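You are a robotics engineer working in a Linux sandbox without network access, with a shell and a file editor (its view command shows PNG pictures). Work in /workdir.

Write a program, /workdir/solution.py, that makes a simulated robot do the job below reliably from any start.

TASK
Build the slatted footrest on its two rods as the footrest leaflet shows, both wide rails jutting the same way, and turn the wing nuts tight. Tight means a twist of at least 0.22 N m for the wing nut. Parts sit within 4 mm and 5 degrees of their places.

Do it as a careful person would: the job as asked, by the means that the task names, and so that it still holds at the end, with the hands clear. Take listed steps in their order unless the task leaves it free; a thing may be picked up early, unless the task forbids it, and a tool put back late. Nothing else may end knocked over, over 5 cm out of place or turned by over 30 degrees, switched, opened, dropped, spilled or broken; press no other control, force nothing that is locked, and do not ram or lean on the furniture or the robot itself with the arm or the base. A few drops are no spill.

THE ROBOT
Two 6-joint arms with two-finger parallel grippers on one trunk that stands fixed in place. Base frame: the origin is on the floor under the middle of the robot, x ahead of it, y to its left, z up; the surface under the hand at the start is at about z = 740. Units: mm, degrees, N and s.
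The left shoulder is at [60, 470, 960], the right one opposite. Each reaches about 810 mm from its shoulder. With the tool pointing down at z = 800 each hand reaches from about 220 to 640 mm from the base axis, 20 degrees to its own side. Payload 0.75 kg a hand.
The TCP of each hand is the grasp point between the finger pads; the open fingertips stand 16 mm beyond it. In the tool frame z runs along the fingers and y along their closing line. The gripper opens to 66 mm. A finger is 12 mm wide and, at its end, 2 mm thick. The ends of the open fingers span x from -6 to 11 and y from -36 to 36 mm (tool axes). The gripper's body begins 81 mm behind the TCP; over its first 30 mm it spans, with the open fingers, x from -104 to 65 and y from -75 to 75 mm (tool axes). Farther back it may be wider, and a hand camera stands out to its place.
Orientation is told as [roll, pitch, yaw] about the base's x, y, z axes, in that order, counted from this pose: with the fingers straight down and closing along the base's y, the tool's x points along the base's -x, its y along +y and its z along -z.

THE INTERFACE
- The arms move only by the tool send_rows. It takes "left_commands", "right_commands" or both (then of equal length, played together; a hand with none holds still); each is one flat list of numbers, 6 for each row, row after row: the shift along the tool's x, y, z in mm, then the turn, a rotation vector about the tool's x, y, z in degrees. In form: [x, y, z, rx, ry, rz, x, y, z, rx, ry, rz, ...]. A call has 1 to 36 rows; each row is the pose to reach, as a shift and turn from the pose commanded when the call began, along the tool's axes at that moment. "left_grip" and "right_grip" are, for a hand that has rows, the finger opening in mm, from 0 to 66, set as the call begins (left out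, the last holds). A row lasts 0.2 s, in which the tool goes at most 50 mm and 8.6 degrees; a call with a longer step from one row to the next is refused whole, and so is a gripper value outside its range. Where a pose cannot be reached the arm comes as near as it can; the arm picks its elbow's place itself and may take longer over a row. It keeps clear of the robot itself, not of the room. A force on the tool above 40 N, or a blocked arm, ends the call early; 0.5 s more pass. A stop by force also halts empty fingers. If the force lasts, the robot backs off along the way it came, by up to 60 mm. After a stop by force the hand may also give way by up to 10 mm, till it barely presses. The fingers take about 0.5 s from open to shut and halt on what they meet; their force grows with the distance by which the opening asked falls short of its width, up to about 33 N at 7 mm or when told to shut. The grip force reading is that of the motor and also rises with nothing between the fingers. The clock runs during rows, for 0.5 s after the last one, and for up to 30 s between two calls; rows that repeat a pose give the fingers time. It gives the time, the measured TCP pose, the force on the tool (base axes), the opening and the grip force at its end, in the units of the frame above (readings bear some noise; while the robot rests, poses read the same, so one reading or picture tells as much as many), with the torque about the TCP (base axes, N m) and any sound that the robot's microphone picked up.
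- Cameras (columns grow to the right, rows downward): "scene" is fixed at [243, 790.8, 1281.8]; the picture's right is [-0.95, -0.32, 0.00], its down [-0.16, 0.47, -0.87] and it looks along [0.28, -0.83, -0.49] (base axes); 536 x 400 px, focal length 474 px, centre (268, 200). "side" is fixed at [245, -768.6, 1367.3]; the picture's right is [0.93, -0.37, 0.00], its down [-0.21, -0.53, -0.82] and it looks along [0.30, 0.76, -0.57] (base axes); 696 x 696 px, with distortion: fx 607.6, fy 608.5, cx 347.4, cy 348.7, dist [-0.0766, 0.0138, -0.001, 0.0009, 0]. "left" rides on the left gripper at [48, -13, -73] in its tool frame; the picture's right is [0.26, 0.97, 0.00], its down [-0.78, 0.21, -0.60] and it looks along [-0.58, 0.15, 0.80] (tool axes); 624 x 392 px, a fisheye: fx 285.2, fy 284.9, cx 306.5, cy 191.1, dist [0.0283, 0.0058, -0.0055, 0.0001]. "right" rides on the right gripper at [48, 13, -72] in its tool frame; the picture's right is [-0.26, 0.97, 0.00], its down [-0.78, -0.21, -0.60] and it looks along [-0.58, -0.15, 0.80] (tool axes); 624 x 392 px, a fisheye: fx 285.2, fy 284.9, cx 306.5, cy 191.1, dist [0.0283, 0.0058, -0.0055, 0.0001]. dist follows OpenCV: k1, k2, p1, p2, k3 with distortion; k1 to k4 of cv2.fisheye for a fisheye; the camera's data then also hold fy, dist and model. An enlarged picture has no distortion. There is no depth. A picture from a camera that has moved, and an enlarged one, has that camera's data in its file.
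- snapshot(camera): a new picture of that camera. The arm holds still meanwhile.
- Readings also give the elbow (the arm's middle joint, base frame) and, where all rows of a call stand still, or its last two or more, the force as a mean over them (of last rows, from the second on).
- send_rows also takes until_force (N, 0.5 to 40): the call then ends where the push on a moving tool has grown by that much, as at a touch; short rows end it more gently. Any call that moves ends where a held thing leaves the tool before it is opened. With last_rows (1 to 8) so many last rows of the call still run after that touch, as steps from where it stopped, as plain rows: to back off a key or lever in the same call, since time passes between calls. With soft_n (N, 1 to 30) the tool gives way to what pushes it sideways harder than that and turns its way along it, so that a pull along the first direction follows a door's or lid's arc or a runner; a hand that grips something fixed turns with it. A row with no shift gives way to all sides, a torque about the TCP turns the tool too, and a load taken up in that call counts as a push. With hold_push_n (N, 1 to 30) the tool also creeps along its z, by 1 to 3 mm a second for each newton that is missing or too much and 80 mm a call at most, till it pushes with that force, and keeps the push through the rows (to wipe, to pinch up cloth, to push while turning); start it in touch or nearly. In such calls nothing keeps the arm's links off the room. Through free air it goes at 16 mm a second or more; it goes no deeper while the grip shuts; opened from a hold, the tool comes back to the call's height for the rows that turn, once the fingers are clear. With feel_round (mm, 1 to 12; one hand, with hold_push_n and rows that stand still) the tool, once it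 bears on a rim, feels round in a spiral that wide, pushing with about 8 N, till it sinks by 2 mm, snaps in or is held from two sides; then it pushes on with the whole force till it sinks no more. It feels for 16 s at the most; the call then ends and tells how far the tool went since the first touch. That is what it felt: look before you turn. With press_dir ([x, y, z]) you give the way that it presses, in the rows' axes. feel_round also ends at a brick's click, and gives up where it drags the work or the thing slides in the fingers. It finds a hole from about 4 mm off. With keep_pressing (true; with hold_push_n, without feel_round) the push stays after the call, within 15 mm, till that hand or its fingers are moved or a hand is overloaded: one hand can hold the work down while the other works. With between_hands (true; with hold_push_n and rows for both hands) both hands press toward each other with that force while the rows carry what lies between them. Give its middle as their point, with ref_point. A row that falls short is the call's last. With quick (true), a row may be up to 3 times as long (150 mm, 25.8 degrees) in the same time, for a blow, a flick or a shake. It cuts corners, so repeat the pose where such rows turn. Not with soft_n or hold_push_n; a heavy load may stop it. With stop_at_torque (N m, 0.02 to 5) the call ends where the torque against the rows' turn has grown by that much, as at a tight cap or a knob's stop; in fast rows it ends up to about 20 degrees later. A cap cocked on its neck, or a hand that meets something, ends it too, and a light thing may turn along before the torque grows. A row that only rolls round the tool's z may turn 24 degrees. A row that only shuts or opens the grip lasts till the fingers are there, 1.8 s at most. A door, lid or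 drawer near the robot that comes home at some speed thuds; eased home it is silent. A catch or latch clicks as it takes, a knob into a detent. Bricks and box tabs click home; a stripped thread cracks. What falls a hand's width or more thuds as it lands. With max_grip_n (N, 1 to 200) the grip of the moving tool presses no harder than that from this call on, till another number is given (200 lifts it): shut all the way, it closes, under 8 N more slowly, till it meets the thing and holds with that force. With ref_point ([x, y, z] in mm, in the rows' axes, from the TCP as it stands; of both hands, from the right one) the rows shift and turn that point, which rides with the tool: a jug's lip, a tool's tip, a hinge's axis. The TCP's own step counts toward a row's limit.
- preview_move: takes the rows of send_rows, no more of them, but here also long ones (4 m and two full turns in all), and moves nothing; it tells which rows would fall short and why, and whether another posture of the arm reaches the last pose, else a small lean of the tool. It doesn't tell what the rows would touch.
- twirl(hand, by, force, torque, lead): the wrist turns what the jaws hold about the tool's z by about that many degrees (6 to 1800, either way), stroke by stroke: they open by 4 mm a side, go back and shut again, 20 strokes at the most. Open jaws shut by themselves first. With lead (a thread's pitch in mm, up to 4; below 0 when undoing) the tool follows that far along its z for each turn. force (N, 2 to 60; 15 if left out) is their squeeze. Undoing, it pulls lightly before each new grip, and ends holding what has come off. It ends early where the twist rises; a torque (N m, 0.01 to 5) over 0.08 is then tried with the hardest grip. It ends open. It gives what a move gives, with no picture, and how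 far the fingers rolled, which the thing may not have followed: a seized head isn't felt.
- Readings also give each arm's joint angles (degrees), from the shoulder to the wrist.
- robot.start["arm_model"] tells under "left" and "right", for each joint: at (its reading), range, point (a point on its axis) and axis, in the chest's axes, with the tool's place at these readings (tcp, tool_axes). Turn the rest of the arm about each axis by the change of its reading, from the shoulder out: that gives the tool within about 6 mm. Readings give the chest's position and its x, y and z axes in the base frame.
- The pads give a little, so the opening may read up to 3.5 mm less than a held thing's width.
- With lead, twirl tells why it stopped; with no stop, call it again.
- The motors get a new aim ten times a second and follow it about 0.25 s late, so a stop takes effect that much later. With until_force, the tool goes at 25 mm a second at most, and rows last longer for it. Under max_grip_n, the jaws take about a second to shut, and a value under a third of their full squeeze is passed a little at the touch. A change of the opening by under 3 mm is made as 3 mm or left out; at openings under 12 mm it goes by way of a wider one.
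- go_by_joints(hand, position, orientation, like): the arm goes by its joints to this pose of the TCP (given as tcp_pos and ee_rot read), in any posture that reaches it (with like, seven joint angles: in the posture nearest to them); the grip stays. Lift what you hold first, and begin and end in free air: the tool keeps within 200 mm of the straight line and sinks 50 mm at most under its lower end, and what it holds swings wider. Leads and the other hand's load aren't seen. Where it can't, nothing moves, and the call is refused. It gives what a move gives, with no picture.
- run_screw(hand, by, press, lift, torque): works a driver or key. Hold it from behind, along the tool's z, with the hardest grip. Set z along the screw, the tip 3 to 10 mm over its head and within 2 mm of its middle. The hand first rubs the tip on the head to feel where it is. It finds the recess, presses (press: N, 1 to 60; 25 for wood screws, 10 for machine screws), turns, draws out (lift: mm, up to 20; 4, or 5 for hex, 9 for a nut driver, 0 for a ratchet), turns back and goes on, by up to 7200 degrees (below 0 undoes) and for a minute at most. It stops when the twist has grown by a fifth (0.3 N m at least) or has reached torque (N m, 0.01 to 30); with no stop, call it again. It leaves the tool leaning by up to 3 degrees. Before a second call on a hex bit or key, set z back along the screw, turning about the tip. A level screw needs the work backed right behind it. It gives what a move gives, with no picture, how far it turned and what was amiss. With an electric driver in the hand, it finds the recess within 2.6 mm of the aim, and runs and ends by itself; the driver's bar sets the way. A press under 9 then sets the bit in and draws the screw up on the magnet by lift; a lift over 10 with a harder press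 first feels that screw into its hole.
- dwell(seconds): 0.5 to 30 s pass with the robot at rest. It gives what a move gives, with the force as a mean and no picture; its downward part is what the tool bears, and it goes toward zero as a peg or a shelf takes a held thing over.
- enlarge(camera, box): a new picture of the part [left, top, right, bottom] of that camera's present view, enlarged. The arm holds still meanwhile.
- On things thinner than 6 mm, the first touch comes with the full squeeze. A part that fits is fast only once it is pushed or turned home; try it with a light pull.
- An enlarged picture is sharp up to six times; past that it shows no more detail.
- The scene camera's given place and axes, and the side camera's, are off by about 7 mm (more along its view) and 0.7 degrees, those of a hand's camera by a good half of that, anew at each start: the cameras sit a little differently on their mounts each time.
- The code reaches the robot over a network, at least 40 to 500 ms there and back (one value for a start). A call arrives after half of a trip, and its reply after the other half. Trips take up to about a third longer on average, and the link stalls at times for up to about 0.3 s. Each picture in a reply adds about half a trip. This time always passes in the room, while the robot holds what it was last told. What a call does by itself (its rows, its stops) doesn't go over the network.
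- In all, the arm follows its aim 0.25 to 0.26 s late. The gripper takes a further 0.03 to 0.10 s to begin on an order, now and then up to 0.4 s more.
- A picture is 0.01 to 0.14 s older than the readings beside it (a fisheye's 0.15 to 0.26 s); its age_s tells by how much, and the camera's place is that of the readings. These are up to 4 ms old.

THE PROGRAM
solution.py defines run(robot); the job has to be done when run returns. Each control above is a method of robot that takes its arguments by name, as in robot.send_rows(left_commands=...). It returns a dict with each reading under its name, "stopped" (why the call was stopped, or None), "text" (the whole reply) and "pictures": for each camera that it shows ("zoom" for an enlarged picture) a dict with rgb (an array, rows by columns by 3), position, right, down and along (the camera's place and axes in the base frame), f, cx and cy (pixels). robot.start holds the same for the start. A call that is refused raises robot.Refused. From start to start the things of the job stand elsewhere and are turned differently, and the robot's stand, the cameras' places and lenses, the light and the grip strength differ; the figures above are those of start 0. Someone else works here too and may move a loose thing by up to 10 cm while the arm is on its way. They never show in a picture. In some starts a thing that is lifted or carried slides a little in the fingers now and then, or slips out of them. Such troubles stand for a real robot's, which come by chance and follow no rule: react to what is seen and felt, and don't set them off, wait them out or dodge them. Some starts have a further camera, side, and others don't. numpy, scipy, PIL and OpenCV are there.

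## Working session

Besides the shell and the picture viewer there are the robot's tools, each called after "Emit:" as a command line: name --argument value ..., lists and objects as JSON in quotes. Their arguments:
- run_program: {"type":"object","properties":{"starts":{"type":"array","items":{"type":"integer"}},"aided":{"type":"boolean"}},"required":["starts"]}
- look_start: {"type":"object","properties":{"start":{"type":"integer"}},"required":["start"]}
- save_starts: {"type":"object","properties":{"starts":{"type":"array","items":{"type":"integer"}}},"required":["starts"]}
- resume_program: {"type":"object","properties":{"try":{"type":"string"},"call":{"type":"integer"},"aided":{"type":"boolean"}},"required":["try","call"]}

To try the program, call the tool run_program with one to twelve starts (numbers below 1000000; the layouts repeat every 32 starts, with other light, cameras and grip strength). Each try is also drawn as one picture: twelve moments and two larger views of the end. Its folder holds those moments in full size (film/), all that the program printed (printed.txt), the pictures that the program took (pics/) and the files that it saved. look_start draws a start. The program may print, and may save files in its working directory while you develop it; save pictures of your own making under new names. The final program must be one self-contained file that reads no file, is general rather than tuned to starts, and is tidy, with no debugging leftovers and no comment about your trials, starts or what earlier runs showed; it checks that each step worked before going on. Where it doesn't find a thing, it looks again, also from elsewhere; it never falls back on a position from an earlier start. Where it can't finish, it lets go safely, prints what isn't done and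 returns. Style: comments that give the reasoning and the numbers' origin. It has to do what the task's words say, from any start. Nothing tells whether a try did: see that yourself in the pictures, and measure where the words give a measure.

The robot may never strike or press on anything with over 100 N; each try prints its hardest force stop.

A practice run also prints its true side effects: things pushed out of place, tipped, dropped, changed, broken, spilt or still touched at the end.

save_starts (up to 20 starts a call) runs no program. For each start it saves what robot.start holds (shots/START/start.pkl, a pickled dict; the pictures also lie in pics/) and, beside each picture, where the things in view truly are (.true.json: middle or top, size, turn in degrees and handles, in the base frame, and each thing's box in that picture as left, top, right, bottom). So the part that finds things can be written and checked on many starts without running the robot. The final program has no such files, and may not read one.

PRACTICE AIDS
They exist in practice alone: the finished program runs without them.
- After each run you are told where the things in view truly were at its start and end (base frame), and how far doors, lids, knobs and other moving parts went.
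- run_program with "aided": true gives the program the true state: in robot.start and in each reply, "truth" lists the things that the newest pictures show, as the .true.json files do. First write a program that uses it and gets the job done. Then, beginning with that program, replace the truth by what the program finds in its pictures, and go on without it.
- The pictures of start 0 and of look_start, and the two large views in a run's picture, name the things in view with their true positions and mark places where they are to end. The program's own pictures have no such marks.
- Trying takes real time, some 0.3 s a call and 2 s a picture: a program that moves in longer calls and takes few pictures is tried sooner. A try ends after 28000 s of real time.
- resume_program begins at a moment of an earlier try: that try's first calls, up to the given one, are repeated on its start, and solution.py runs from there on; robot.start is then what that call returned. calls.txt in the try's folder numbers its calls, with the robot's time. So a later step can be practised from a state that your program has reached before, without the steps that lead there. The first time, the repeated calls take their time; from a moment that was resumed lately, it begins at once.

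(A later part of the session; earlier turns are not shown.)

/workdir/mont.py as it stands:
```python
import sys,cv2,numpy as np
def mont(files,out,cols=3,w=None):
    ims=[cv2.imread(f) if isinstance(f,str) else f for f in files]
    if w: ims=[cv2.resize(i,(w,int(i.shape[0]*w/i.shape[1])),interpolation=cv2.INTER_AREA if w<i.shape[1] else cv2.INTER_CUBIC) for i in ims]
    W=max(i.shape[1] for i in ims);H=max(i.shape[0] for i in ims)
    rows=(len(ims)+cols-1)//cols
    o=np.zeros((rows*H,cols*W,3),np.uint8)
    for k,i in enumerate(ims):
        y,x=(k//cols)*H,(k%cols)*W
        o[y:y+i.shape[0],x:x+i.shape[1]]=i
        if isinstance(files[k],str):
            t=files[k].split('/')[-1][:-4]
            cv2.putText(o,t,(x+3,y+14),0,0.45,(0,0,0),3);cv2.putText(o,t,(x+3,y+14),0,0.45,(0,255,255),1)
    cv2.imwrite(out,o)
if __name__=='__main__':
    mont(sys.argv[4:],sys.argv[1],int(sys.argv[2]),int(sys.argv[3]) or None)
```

View /workdir/v/a.png

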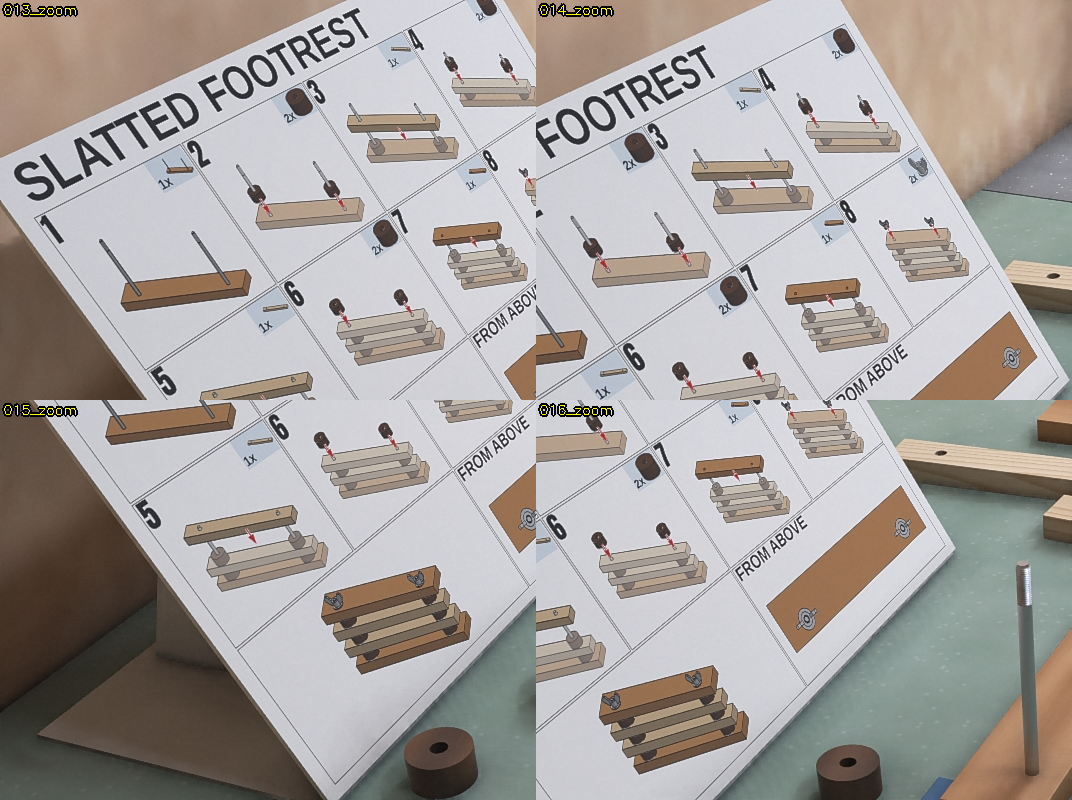

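View /workdir/v/b.png

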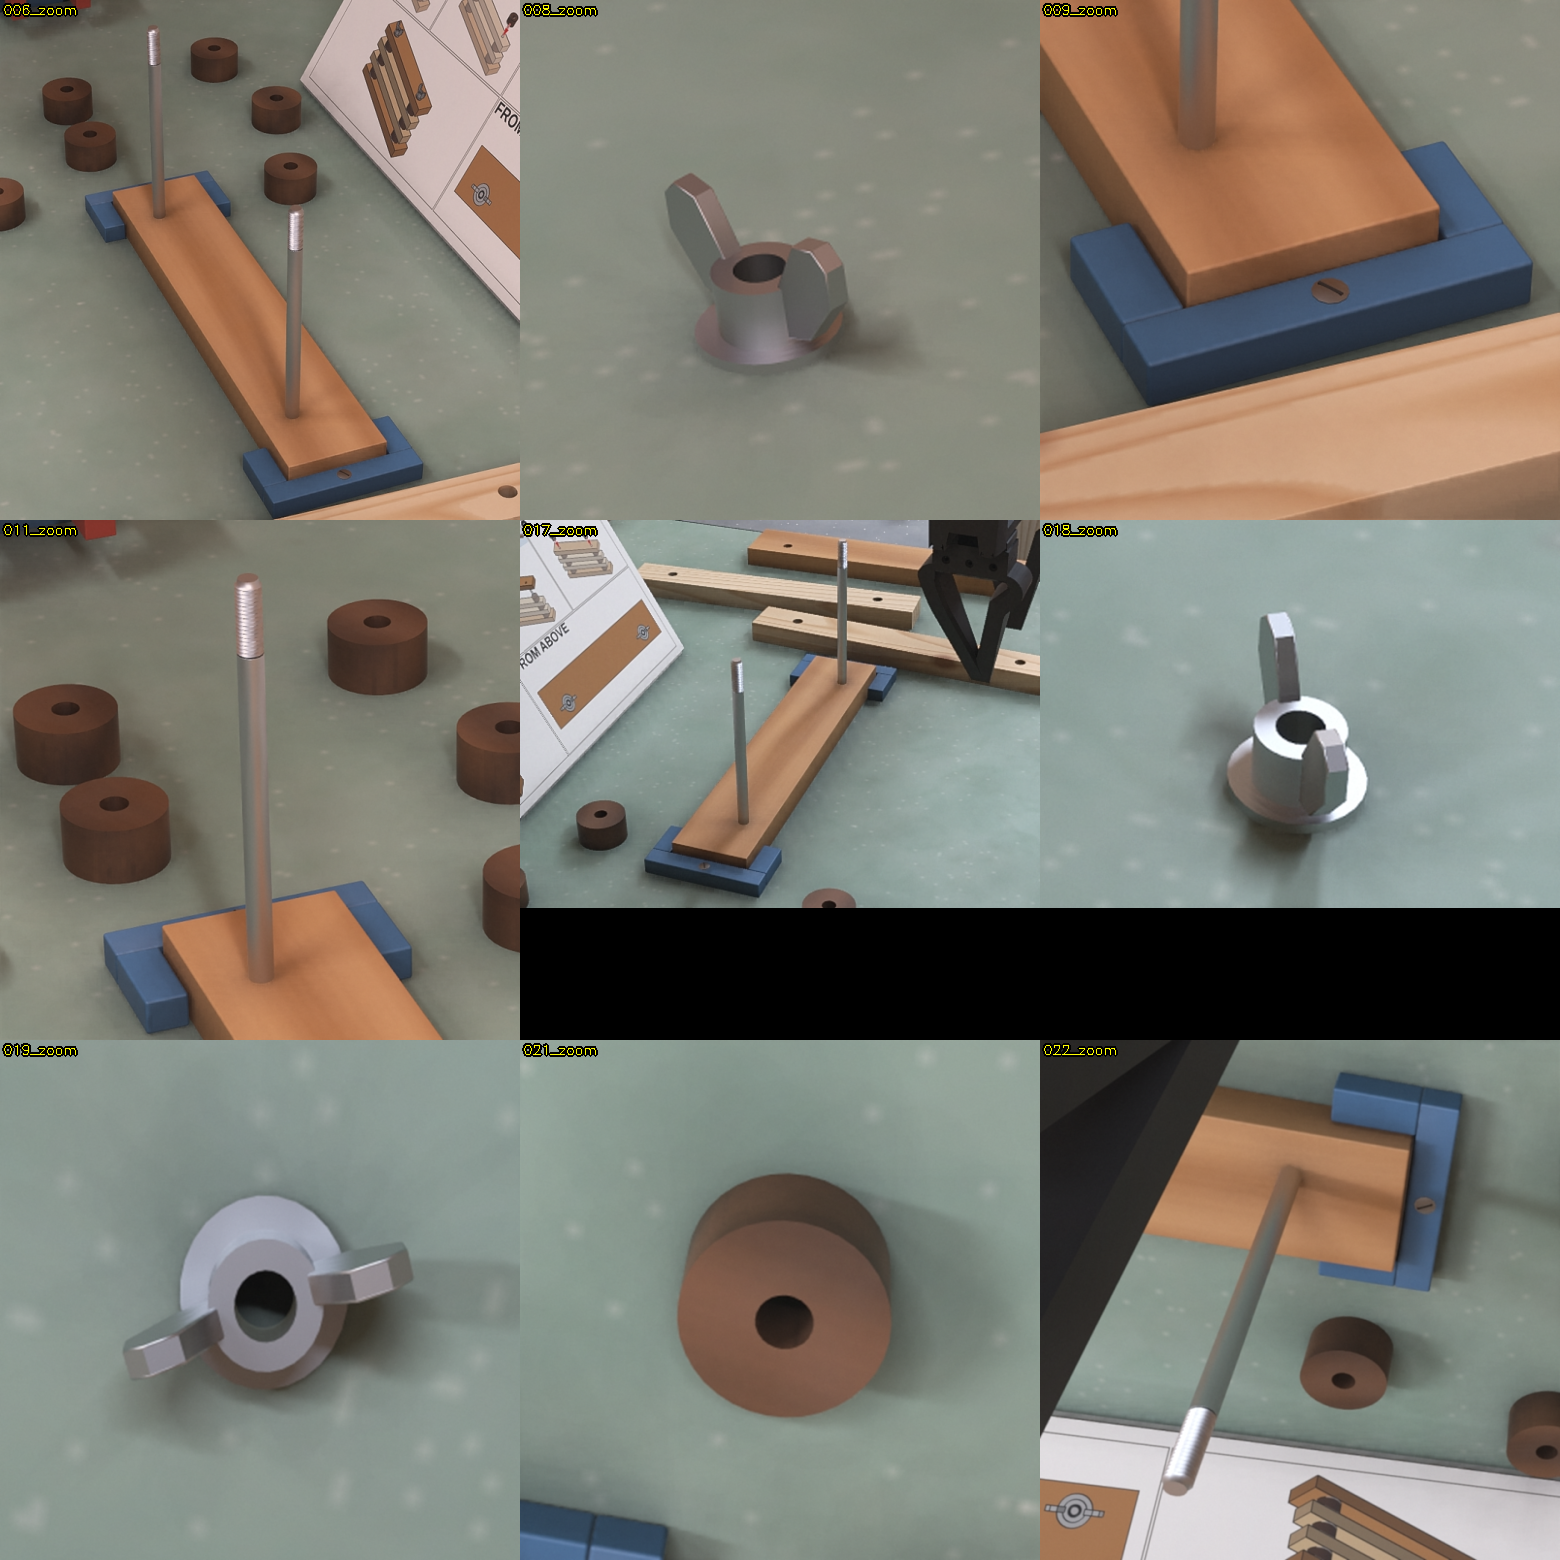

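```bash
cd /workdir; python3 mont.py v/a.png 5 320 $(for s in 1 2 3 5 7 8 10 11 12 14 15 16 19 21 23 25 27 28 30 31; do echo shots/$s/pics/000_scene.png; done)
cat > geo.py <<'E'
import numpy as np, json, cv2
def cam(f):
    c=json.load(open(f[:-4]+'.json')); 
    for k in ('position','right','down','along'): c[k]=np.array(c[k])
    c['rgb']=cv2.imread(f)[...,::-1].copy(); return c
def ray(c,u,v):
    d=c['right']*(u-c['cx'])/c['f']+c['down']*(v-c['cy'])/c.get('fy',c['f'])+c['along']; return d
def onz(c,u,v,z):
    d=ray(c,u,v); return c['position']+d*(z-c['position'][2])/d[2]
if __name__=='__main__':
    c=cam('runs/004_start0/pics/006_zoom.png'); k=696/520
    for n,(u,v,z) in dict(rodL=(159,216,760),rodR=(292,416,760),c1=(112,191,760),c2=(198,174,760),c3=(289,467,760),c4=(387,443,760),tL=(153,29,895),tR=(296,209,895)).items(): print(n,onz(c,u*k,v*k,z).round(1))
E
python3 geo.py
```

```text
rodL [547.  133.7 760. ]
rodR [547.  -84.8 760. ]
c1 [528.4 173.8 760. ]
c2 [588.5 173.2 760. ]
c3 [ 528.9 -123.4  760. ]
c4 [ 585.5 -124.7  760. ]
tL [545.5 129.8 895. ]
tR [546.1 -86.1 895. ]
```

View /workdir/v/a.png

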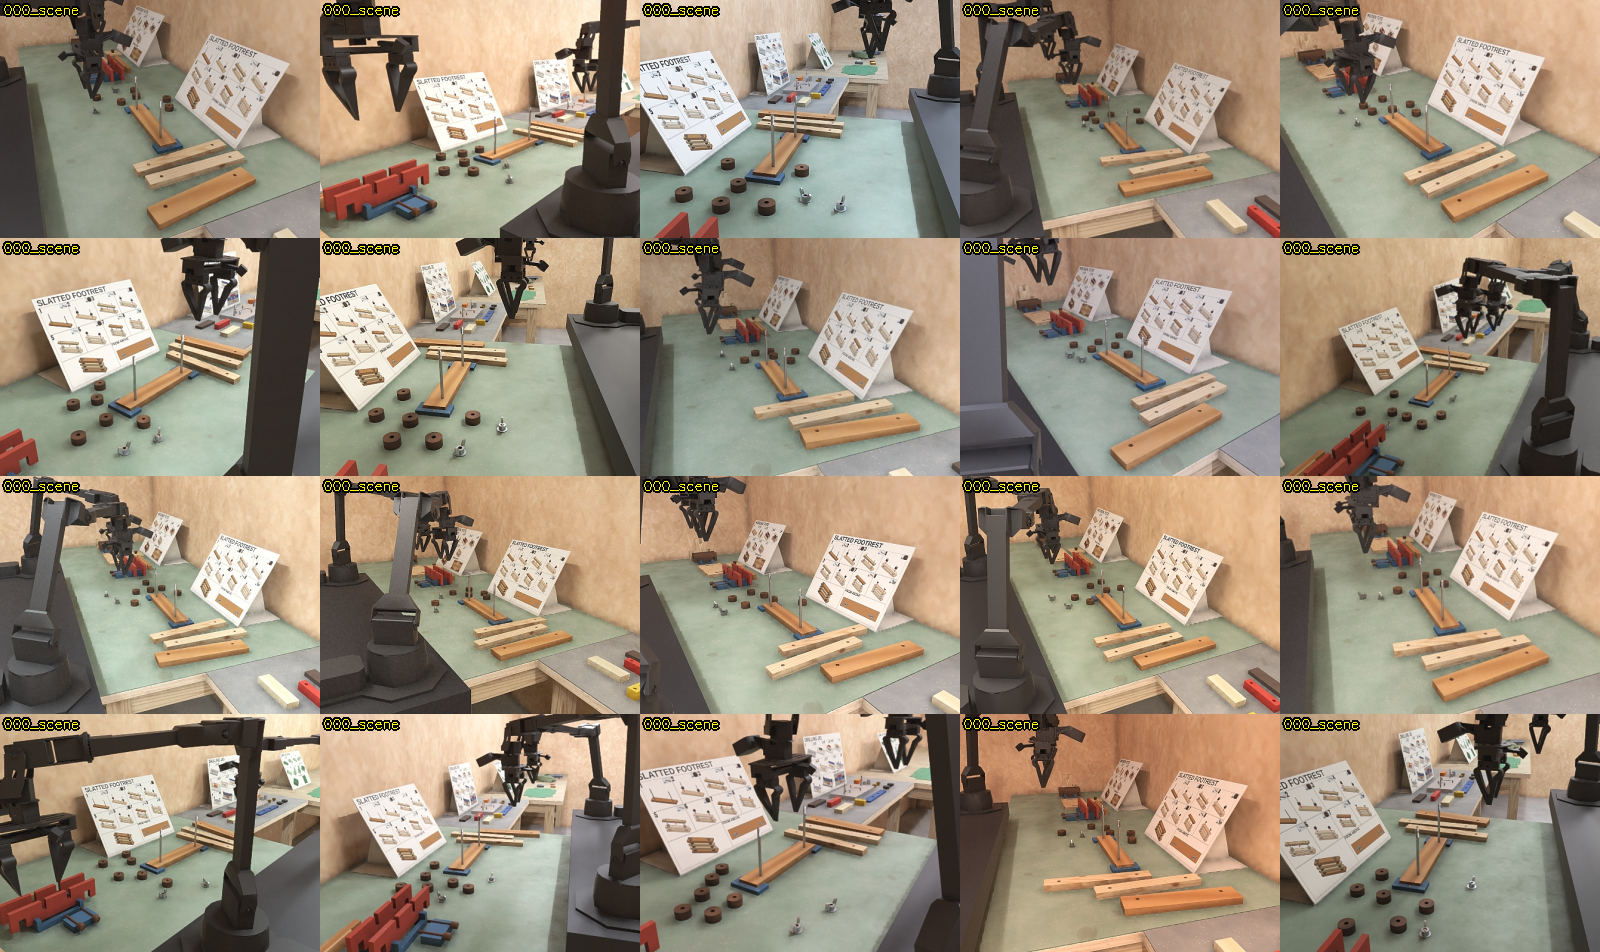

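```bash
cd /workdir; cat > solution.py <<'E'
import numpy as np, time, pickle
from scipy.spatial.transform import Rotation as Rot
R0=np.diag([-1.,1,-1])
def Rof(rpy): return Rot.from_euler('xyz',rpy,degrees=True).as_matrix()@R0
def lean(az,th,roll=0):
    return Rot.from_euler('z',az,degrees=True).as_matrix()@Rot.from_euler('y',-th,degrees=True).as_matrix()@R0@Rot.from_euler('z',roll,degrees=True).as_matrix()
def run(robot):
    s=robot.start
    cmd={h:[np.array(s[h+'_tcp_pos']),R0.copy()] for h in('left','right')}
    log=[]
    def rows(h,p,R,step=30,hold=2):
        p0,Ra=cmd[h]
        d=Ra.T@(np.array(p)-p0); w=Rot.from_matrix(Ra.T@R).as_rotvec(degrees=True)
        n=int(max(1,np.ceil(np.linalg.norm(d)/step),np.ceil(np.linalg.norm(w)/7)))
        out=[]
        for i in list(range(1,n+1))+[n]*hold: out+=list(np.r_[d,w]*i/n)
        return [float(x) for x in out]
    def go(h,p,R,**k):
        t=time.time()
        r=robot.send_rows(**{h+'_commands':rows(h,p,R)},**k)
        cmd[h]=[np.array(p,float),R]
        e=Rot.from_matrix(Rof(r[h+'_ee_rot'])@R.T).as_rotvec(degrees=True)
        print(h,p,'err',np.round(np.array(r[h+'_tcp_pos'])-p,1),e.round(1),r[h+'_wrist_force'],r[h+'_torque'],r[h+'_joint angles'],r['stopped'],list(r['pictures']),round(time.time()-t,1))
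        log.append(r)
        return r
    r=robot.preview_move(left_commands=rows('left',[547,140,905],lean(-34,0),300,0)); print(r['text'])
    r=robot.preview_move(right_commands=[0,0,0,0,0,0]); print(r['text'])
    r=robot.preview_move(right_commands=rows('right',[547,-80,905],lean(38,0),300,0)); print(r['text'])
    r=go('right',[300,-200,1000],lean(0,0)); print(r['text'])
    r=go('left',[480,200,980],lean(-34,20)); print(r['text'])
    robot.snapshot(camera='left')
    for d in [(0,0,0),(2,0,0),(4,0,0),(6,0,0),(4,0,0),(2,0,0),(0,0,0),(0,2,0),(0,4,0),(0,2,0),(0,0,0),(0,0,2),(0,0,4),(0,0,6),(0,0,4),(0,0,2),(0,0,0),(0,0,-2),(0,0,-4)]:
        go('left',list(np.array([480,200,980])+d),lean(-34,20))
    r=robot.dwell(seconds=2); print(r['text'])
    r=go('left',[547,140,950],lean(-34,25))
    robot.snapshot(camera='left')
    robot.snapshot(camera='right')
    robot.enlarge(camera='side',box=[150,100,450,400])
    r=go('left',[547,140,950],lean(-34,25),left_grip=0)
    robot.snapshot(camera='left')
    robot.enlarge(camera='scene',box=[150,0,400,200])
E
```

```text
(no output)
```

Emit:
run_program --starts '[0]'

```text
start 0: the program ran to its end; ended at 46 s after 33 calls; force stops 0; side effects: none; picture: runs/005_start0/film.png
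truly, at the start (base frame, mm): round spacer middle [457.0, 208.0, 750.0], turned 80.0 degrees; round spacer middle [542.0, 327.0, 750.0], turned 96.0 degrees; footrest slat middle [517.0, -174.0, 750.0], turned 177.0 degrees; round spacer middle [650.0, 166.0, 750.0], turned 105.0 degrees; round spacer middle [537.0, 258.0, 750.0], turned 115.0 degrees; footrest slat middle [679.0, -246.0, 750.0], turned -177.0 degrees; round spacer middle [678.0, 258.0, 750.0], turned 101.0 degrees; round spacer middle [664.0, 348.0, 750.0], turned 115.0 degrees; wide beech rail middle [593.0, -362.0, 750.0], turned -178.0 degrees; wing nut middle [349.0, 209.0, 752.0], turned 120.0 degrees; wing nut middle [468.0, 355.0, 752.0], turned 92.0 degrees; rail with two rods middle [557.0, 30.0, 817.0], turned -90.0 degrees; locking peg middle [469.0, 526.0, 760.0], turned 90.0 degrees; peg rest middle [472.0, 550.0, 750.0], turned -90.0 degrees; locking peg middle [469.0, 574.0, 760.0], turned 90.0 degrees
truly, at the end (base frame, mm): round spacer middle [457.0, 208.0, 750.0], turned 80.0 degrees; round spacer middle [542.0, 327.0, 750.0], turned 96.0 degrees; footrest slat middle [517.0, -174.0, 750.0], turned 177.0 degrees; round spacer middle [650.0, 166.0, 750.0], turned 105.0 degrees; round spacer middle [537.0, 258.0, 750.0], turned 115.0 degrees; footrest slat middle [679.0, -246.0, 750.0], turned -177.0 degrees; round spacer middle [678.0, 258.0, 750.0], turned 101.0 degrees; round spacer middle [664.0, 348.0, 750.0], turned 115.0 degrees; wide beech rail middle [593.0, -362.0, 750.0], turned -178.0 degrees; wing nut middle [349.0, 209.0, 752.0], turned 120.0 degrees; wing nut middle [468.0, 355.0, 752.0], turned 92.0 degrees; rail with two rods middle [557.0, 30.0, 817.0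], turned -90.0 degrees; footrest leaflet middle [813.0, 93.0, 873.0], turned -90.0 degrees; locking peg middle [469.0, 526.0, 760.0], turned 90.0 degrees
None [] 1.1
left [np.int64(480), np.int64(200), np.int64(982)] err [ -1.4   1.4 -10.6] [ 1.1  1.7 -0.2] [-1.0, 1.6, -4.1] [-0.12, -0.18, -0.01] [32.5, 16.8, 0.0, 86.4, 0.6, 58.9, -2.0] None [] 1.7
left [np.int64(480), np.int64(200), np.int64(984)] err [ -1.3   1.2 -10.6] [ 1.2  1.7 -0.2] [-1.8, 1.1, -2.9] [-0.14, -0.2, 0.02] [32.5, 16.8, 0.0, 86.0, 0.6, 59.3, -2.0] None [] 1.2
left [np.int64(480), np.int64(200), np.int64(986)] err [ -0.8   1.1 -10.2] [ 1.2  1.7 -0.2] [-1.8, 1.1, -4.1] [-0.13, -0.17, -0.03] [32.5, 16.8, 0.0, 85.6, 0.6, 59.8, -2.0] None [] 1.2
left [np.int64(480), np.int64(200), np.int64(984)] err [-0.4  0.8 -7.7] [ 1.1  1.6 -0.2] [4.4, -2.0, 0.0] [0.08, 0.18, 0.01] [32.5, 16.7, 0.0, 85.5, 0.6, 59.6, -2.0] None [] 0.9
left [np.int64(480), np.int64(200), np.int64(982)] err [ 0.1  0.4 -5.3] [ 0.9  1.3 -0.2] [4.0, -2.1, 0.6] [0.13, 0.21, -0.01] [32.5, 16.7, 0.0, 85.6, 0.6, 59.4, -2.0] None [] 1.6
left [np.int64(480), np.int64(200), np.int64(980)] err [ 0.8 -0.1 -3. ] [ 0.7  1.1 -0.2] [3.8, -4.8, 1.2] [0.11, 0.21, -0.03] [32.5, 16.7, 0.0, 85.6, 0.6, 59.1, -2.0] None [] 0.9
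left [np.int64(480), np.int64(200), np.int64(978)] err [ 0.8  0.  -3.2] [ 0.7  1.  -0.2] [5.7, -3.7, 2.6] [0.13, 0.2, -0.02] [32.5, 16.7, 0.0, 86.0, 0.6, 58.5, -2.0] None [] 0.9
left [np.int64(480), np.int64(200), np.int64(976)] err [ 0.9 -0.4 -1.8] [ 0.6  0.8 -0.2] [6.2, -3.5, 2.0] [0.13, 0.19, 0.02] [32.5, 16.7, 0.0, 86.3, 0.6, 58.2, -2.0] None [] 0.8
clock: 38.8
left_tcp_pos: [480.6, 199.7, 973.7]
left_ee_rot: [0.0, -18.9, -34.2]
left_wrist_force: [3.7, -2.5, 2.1]
left_mean force: [4.15, -2.43, 2.25]
left_torque: [0.09, 0.14, -0.03]
left_finger_gap: 66.0
left_grip_force: 0.1
left_joint angles: [32.5, 16.7, 0.0, 86.4, 0.6, 58.1, -2.0]
left_elbow: [181.0, 393.0, 1230.1]
right_tcp_pos: [299.6, -200.0, 999.5]
right_ee_rot: [-0.5, 0.7, 0.2]
right_wrist_force: [0.5, 0.4, -2.1]
right_mean force: [-0.05, -0.1, -1.53]
right_torque: [0.11, -0.09, -0.04]
right_finger_gap: 66.0
right_grip_force: 0.1
right_joint angles: [48.3, 1.9, 0.0, 99.3, 0.2, 79.6, 48.0]
right_elbow: [106.0, -417.8, 1258.1]
chest position: [-0.0, -0.1, 959.9]
chest axes: [[1.0, 0.0, 0.0], [0.0, 1.0, 0.0], [0.0, 0.0, 1.0]]
left [547, 140, 950] err [-2.9  2.1 -3.5] [0.7 1.1 0. ] [-9.9, 6.7, -1.4] [0.04, 0.18, -0.03] [34.1, 31.9, 0.0, 68.5, -0.1, 55.9, 0.1] None [] 1.3
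left [547, 140, 950] err [-2.3  1.9 -3.1] [ 0.8  0.8 -0. ] [-9.3, 5.5, -1.2] [-0.17, -0.06, 0.01] [34.2, 32.0, 0.0, 68.3, -0.3, 55.9, 0.2] None [] 1.6
```

```bash
cd /workdir; sed 's/np.int64//g' runs/005_start0/printed.txt | grep -v -E '^(right_|left_|chest|clock)' | head -40 | cut -c1-330; P=runs/005_start0/pics; ls $P | grep png; python3 mont.py v/a.png 3 0 $(ls $P/*.png | grep -v 000_)
```

```text
left hand would fall short: row 5 (row 5: the arm is stretched; short by 5.0 mm and 1.0 degrees; no clear posture reaches the last pose from here; it does with the tool turned by [-8.0, -12.0, 0.0] degrees about the base axes)
every row is in reach
right hand would fall short: row 5, 6 (row 5: the arm is stretched; short by 17.0 mm and 2.0 degrees; no clear posture reaches the last pose from here; it does with the tool turned by [19.0, -24.0, 0.0] degrees about the base axes)
right [300, -200, 1000] err [ 0.5  1.4 -1.6] [-0.7  0.8  0.2] [4.7, 6.0, 1.8] [-0.2, 0.11, 0.02] [48.4, 2.4, 0.0, 98.9, 0.2, 79.7, 48.1] None [] 2.0
right joints allow a turn about the tool's z of: [120.0, -220.0]
left [480, 200, 980] err [-1.6  0.8 -1.2] [0.8 0.8 0.1] [-8.0, 3.9, -0.9] [0.14, 0.11, -0.06] [32.7, 16.0, 0.0, 86.4, 0.3, 58.8, -1.5] None [] 1.6
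left joints allow a turn about the tool's z of: [170.0, -170.0]
left [(480), (200), (980)] err [-1.2  0.5 -0.8] [0.7 0.7 0.1] [-4.9, 3.9, -0.8] [0.13, 0.13, 0.0] [32.7, 16.0, 0.0, 86.3, 0.3, 58.8, -1.5] None [] 1.3
left [(482), (200), (980)] err [-1.8 -0.5 -1.5] [ 0.7  0.7 -0. ] [-7.5, 4.8, -1.2] [0.05, -0.03, 0.01] [32.7, 16.3, 0.0, 85.9, 0.3, 58.8, -1.5] None [] 1.1
left [(484), (200), (980)] err [-1.8 -0.1 -1.1] [ 0.6  0.8 -0.2] [-7.2, 5.0, -1.5] [0.0, -0.24, 0.01] [32.4, 16.7, 0.0, 85.3, 0.6, 59.1, -2.0] None [] 1.0
left [(486), (200), (980)] err [-1.8 -0.4 -1.8] [ 0.6  0.8 -0.2] [-7.5, 5.2, -3.0] [-0.03, -0.19, 0.0] [32.3, 17.0, 0.0, 85.0, 0.6, 59.1, -2.2] None [] 1.7
left [(484), (200), (980)] err [ 0.3 -0.5 -1.7] [ 0.6  0.8 -0.2] [-0.4, 0.2, 0.7] [0.12, 0.07, -0.02] [32.3, 17.0, 0.0, 85.0, 0.6, 59.1, -2.2] None [] 1.1
left [(482), (200), (980)] err [ 2.   0.1 -2.2] [ 0.7  0.9 -0.2] [6.1, -3.3, 1.0] [0.09, 0.07, -0.05] [32.3, 17.0, 0.0, 85.1, 0.6, 59.1, -2.2] None [] 1.2
left [(480), (200), (980)] err [ 1.1 -0.6 -5.3] [ 0.8  1.2 -0.2] [5.9, -4.1, 1.7] [0.08, 0.17, -0.01] [32.5, 17.0, 0.0, 85.6, 0.6, 59.0, -2.0] None [] 1.3
left [(480), (202), (980)] err [ 0.3 -2.2 -6.8] [ 0.9  1.3 -0.2] [6.6, -3.8, 1.1] [0.09, 0.09, 0.02] [32.5, 17.0, 0.0, 86.0, 0.6, 58.8, -2.0] None [] 1.7
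left [(480), (204), (980)] err [-0.6 -2.5 -9.4] [ 1.1  1.6 -0.2] [9.6, -5.7, -0.2] [0.13, 0.13, 0.02] [32.4, 16.9, 0.0, 86.5, 0.6, 58.6, -2.1] None [] 1.1
left [(480), (202), (980)] err [-0.7 -0.5 -9.2] [ 1.1  1.6 -0.2] [3.0, -3.6, -2.3] [-0.03, -0.06, 0.03] [32.4, 16.9, 0.0, 86.5, 0.6, 58.6, -2.1] None [] 0.9
left [(480), (200), (980)] err [-1.   1.2 -9. ] [ 1.1  1.6 -0.2] [-1.0, 1.5, -3.7] [-0.16, -0.12, 0.02] [32.5, 16.8, 0.0, 86.4, 0.6, 58.7, -2.0] None [] 1.1
left [(480), (200), (982)] err [ -1.4   1.4 -10.6] [ 1.1  1.7 -0.2] [-1.0, 1.6, -4.1] [-0.12, -0.18, -0.01] [32.5, 16.8, 0.0, 86.4, 0.6, 58.9, -2.0] None [] 1.7
left [(480), (200), (984)] err [ -1.3   1.2 -10.6] [ 1.2  1.7 -0.2] [-1.8, 1.1, -2.9] [-0.14, -0.2, 0.02] [32.5, 16.8, 0.0, 86.0, 0.6, 59.3, -2.0] None [] 1.2
left [(480), (200), (986)] err [ -0.8   1.1 -10.2] [ 1.2  1.7 -0.2] [-1.8, 1.1, -4.1] [-0.13, -0.17, -0.03] [32.5, 16.8, 0.0, 85.6, 0.6, 59.8, -2.0] None [] 1.2
left [(480), (200), (984)] err [-0.4  0.8 -7.7] [ 1.1  1.6 -0.2] [4.4, -2.0, 0.0] [0.08, 0.18, 0.01] [32.5, 16.7, 0.0, 85.5, 0.6, 59.6, -2.0] None [] 0.9
left [(480), (200), (982)] err [ 0.1  0.4 -5.3] [ 0.9  1.3 -0.2] [4.0, -2.1, 0.6] [0.13, 0.21, -0.01] [32.5, 16.7, 0.0, 85.6, 0.6, 59.4, -2.0] None [] 1.6
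left [(480), (200), (980)] err [ 0.8 -0.1 -3. ] [ 0.7  1.1 -0.2] [3.8, -4.8, 1.2] [0.11, 0.21, -0.03] [32.5, 16.7, 0.0, 85.6, 0.6, 59.1, -2.0] None [] 0.9
left [(480), (200), (978)] err [ 0.8  0.  -3.2] [ 0.7  1.  -0.2] [5.7, -3.7, 2.6] [0.13, 0.2, -0.02] [32.5, 16.7, 0.0, 86.0, 0.6, 58.5, -2.0] None [] 0.9
left [(480), (200), (976)] err [ 0.9 -0.4 -1.8] [ 0.6  0.8 -0.2] [6.2, -3.5, 2.0] [0.13, 0.19, 0.02] [32.5, 16.7, 0.0, 86.3, 0.6, 58.2, -2.0] None [] 0.8
left [547, 140, 950] err [-2.9  2.1 -3.5] [0.7 1.1 0. ] [-9.9, 6.7, -1.4] [0.04, 0.18, -0.03] [34.1, 31.9, 0.0, 68.5, -0.1, 55.9, 0.1] None [] 1.3
left [547, 140, 950] err [-2.3  1.9 -3.1] [ 0.8  0.8 -0. ] [-9.3, 5.5, -1.2] [-0.17, -0.06, 0.01] [34.2, 32.0, 0.0, 68.3, -0.3, 55.9, 0.2] None [] 1.6
000_left.png
000_right.png
000_scene.png
000_side.png
007_left.png
035_left.png
036_right.png
037_zoom.png
039_left.png
040_zoom.png
```

View /workdir/v/a.png

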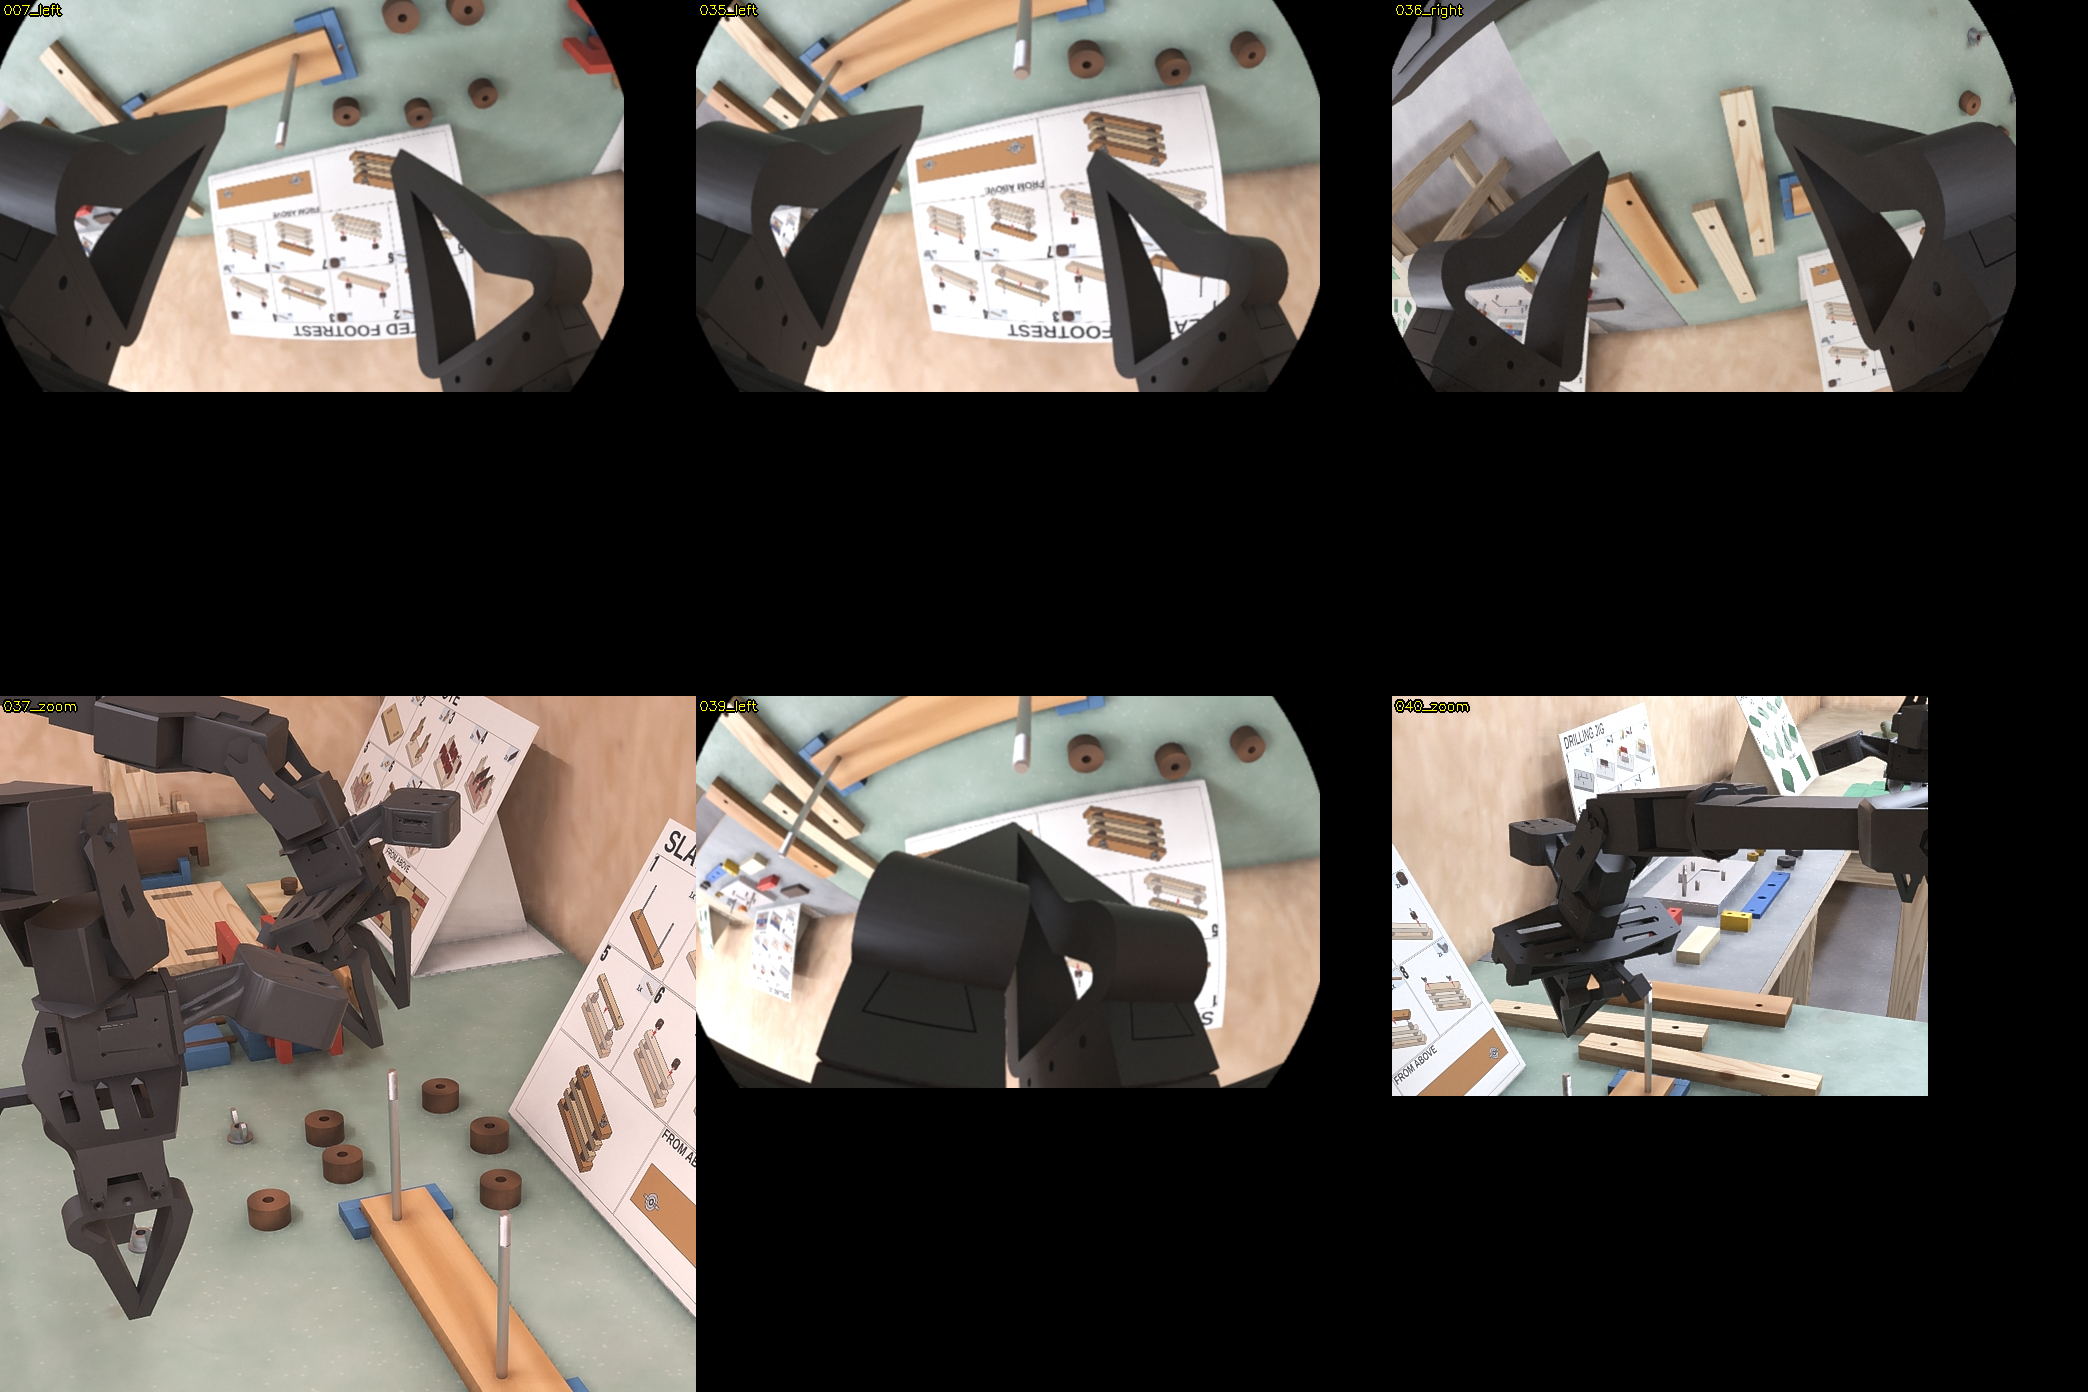

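```bash
cd /workdir; cat > geo.py <<'E'
import numpy as np, json, cv2
from scipy.spatial.transform import Rotation as Rot
def cam(f):
    c=json.load(open(f[:-4]+'.json')); 
    for k in ('position','right','down','along'): c[k]=np.array(c[k])
    c['rgb']=cv2.imread(f)[...,::-1].copy(); return c
def RC(c): return np.c_[c['right'],c['down'],c['along']]
def projc(c,X):
    if c.get('model')=='fisheye':
        r=np.hypot(X[:,0],X[:,1])+1e-9; th=np.arctan2(r,X[:,2]); k=c['dist']; t2=th*th
        s=th*(1+t2*(k[0]+t2*(k[1]+t2*(k[2]+t2*k[3]))))/r; x=X[:,0]*s;y=X[:,1]*s
    else:
        x=X[:,0]/X[:,2];y=X[:,1]/X[:,2]
        if c.get('model')=='radial':
            k1,k2,p1,p2,k3=c['dist']; r2=x*x+y*y; g=1+r2*(k1+r2*(k2+r2*k3))
            x,y=x*g+2*p1*x*y+p2*(r2+2*x*x),y*g+p1*(r2+2*y*y)+2*p2*x*y
    return np.c_[c['cx']+c['f']*x,c['cy']+c.get('fy',c['f'])*y]
def proj(c,P): return projc(c,(np.atleast_2d(P)-c['position'])@RC(c))
def line(a,b,n=20): return np.linspace(a,b,n)
def circle(c,r,n=24):
    t=np.linspace(0,2*np.pi,n); return np.array(c)+r*np.c_[np.cos(t),np.sin(t),0*t]
def wires(things):
    W=[]
    for t in things:
        c=np.array(t['centre']); n=t['name']
        if n=='round spacer': W+=[circle(c+[0,0,10],18),circle(c+[0,0,10],5)]
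        elif n=='wing nut': W+=[circle(c-[0,0,12],12)]
        elif n in('footrest slat','wide beech rail','rail with two rods'):
            R=Rot.from_euler('z',t['yaw'],degrees=True).as_matrix(); w=t['size'][1]/2
            if n[0]=='r': c=np.array([c[0],c[1],750.])
            C=[c+R@[a*150,b*w,10] for a,b in[(1,1),(1,-1),(-1,-1),(-1,1)]]
            W+=[line(C[i],C[(i+1)%4]) for i in range(4)]
            for a in(-110,110):
                h=c+R@[a,-(w-19),10]; W.append(circle(h,5))
                if n[0]=='r': W.append(line(h,h+[0,0,135]))
    return W
def draw(c,W,k=2,col=(0,255,255)):
    im=cv2.resize(c['rgb'][...,::-1],None,fx=k,fy=k,interpolation=cv2.INTER_CUBIC)
    for w in W:
        p=(proj(c,w)+.5)*k-.5
        if np.abs(p).max()<1e4: cv2.polylines(im,[np.int32(p*16)],False,col,1,cv2.LINE_AA,4)
    return im
def truth(s):
    import glob
    th={}
    for f in glob.glob(f'shots/{s}/pics/*.true.json'):
        for t in json.load(open(f))['things']: th[(t['name'],tuple(t['centre']))]=t
    return list(th.values())
E
python3 -c "
from geo import *; from mont import mont
W=wires(truth(0))
mont([draw(cam('runs/005_start0/pics/'+f+'.png'),W,1) for f in['000_left','007_left','035_left','036_right']]+[draw(cam(f'shots/{s}/pics/000_left.png'),wires(truth(s)),1) for s in (1,2)],'v/a.png',2)"
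```

```text
(no output)
```

View /workdir/v/a.png

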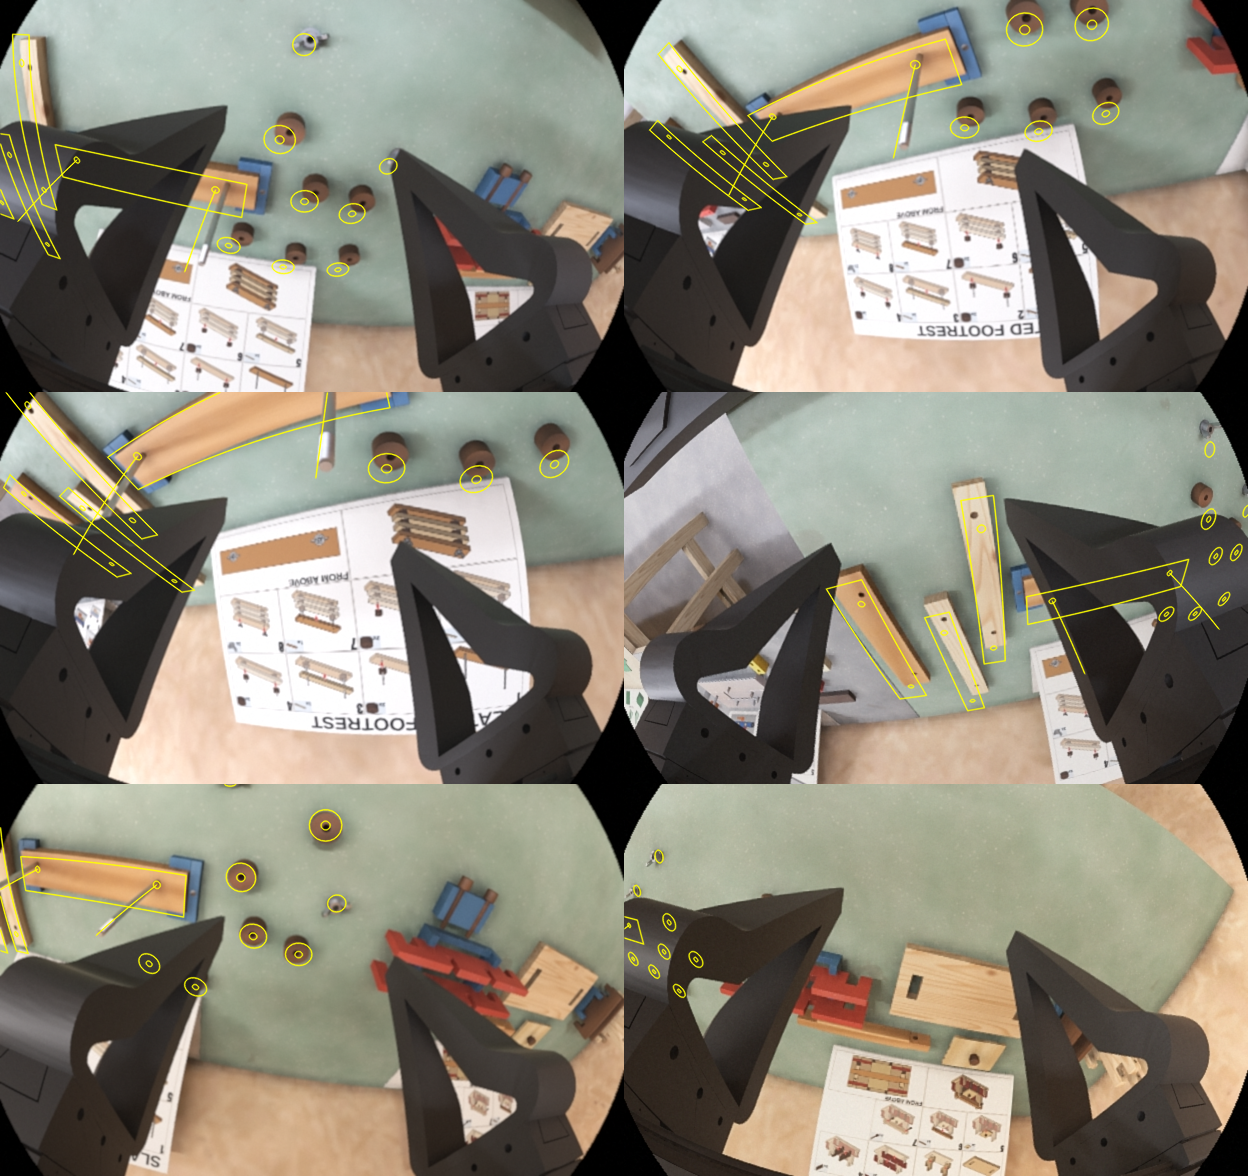

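```bash
cd /workdir; cat > solution.py <<'E'
import numpy as np, time, pickle, os
from scipy.spatial.transform import Rotation as Rot
R0=np.diag([-1.,1,-1])
def Rof(rpy): return Rot.from_euler('xyz',rpy,degrees=True).as_matrix()@R0
def lean(az,th,roll=0,side=0):
    return Rot.from_euler('z',az,degrees=True).as_matrix()@Rot.from_euler('yx',[-th,side],degrees=True).as_matrix()@R0@Rot.from_euler('z',roll,degrees=True).as_matrix()
def run(robot):
    s=robot.start
    cmd={h:[np.array(s[h+'_tcp_pos']),R0.copy()] for h in('left','right')}
    log=[]
    def rows(h,p,R,step=40,hold=2):
        p0,Ra=cmd[h]
        d=Ra.T@(np.array(p)-p0); w=Rot.from_matrix(Ra.T@R).as_rotvec(degrees=True)
        n=int(max(1,np.ceil(np.linalg.norm(d)/step),np.ceil(np.linalg.norm(w)/8)))
        out=[]
        for i in list(range(1,n+1))+[n]*hold: out+=list(np.r_[d,w]*i/n)
        return [float(x) for x in out]
    def go(h,p,R,**k):
        r=robot.send_rows(**{h+'_commands':rows(h,p,R)},**k)
        cmd[h]=[np.array(p,float),R]
        if r['stopped']: print(h,p,r['stopped'])
        return r
    rng=np.random.default_rng(1)
    for h,g in(('left',1),('right',-1)):
        o='right' if g>0 else 'left'
        go(o,[300,-g*300,1020],lean(0,0))
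        go(h,[400,g*250,1020],lean(0,0))
        P=[(400,250,1020,0,0,0),(400,120,1020,-20,0,0),(450,200,980,-30,0,0),(450,200,980,-30,0,90),(450,200,980,-30,0,160),(480,160,980,-30,25,160),(560,140,960,-34,30,160),(560,140,960,-34,30,90),(547,140,950,-34,20,0),(500,100,960,-70,25,0),(420,60,960,-50,20,0),(360,60,850,-50,10,0),(360,60,850,0,10,0),(360,200,850,-30,10,0),(450,280,840,-20,20,0),(550,280,830,-20,20,0),(650,280,830,-20,35,0),(550,280,830,-20,20,0),(550,280,830,-60,20,0),(450,300,900,-20,-10,0),(450,300,900,-20,0,-90),(450,300,980,-20,0,-150),(450,200,980,-30,0,-60),(450,200,980,-30,0,0),(400,250,1020,0,0,0)]
        for (x,y,z,az,th,ro) in P:
            y=g*y+(0 if g>0 else 40)
            if g<0 and y<-200: y-=40
            r0=go(h,[x,y,z],lean(g*az,th,g*ro))
            r=robot.snapshot(camera=h); r['cmd']=cmd[h]; r['hand']=h; r['r0']=r0
            log.append(r)
    s=dict(s); pickle.dump((s,log),open('cal.pkl','wb'))
E
```

```text
(no output)
```

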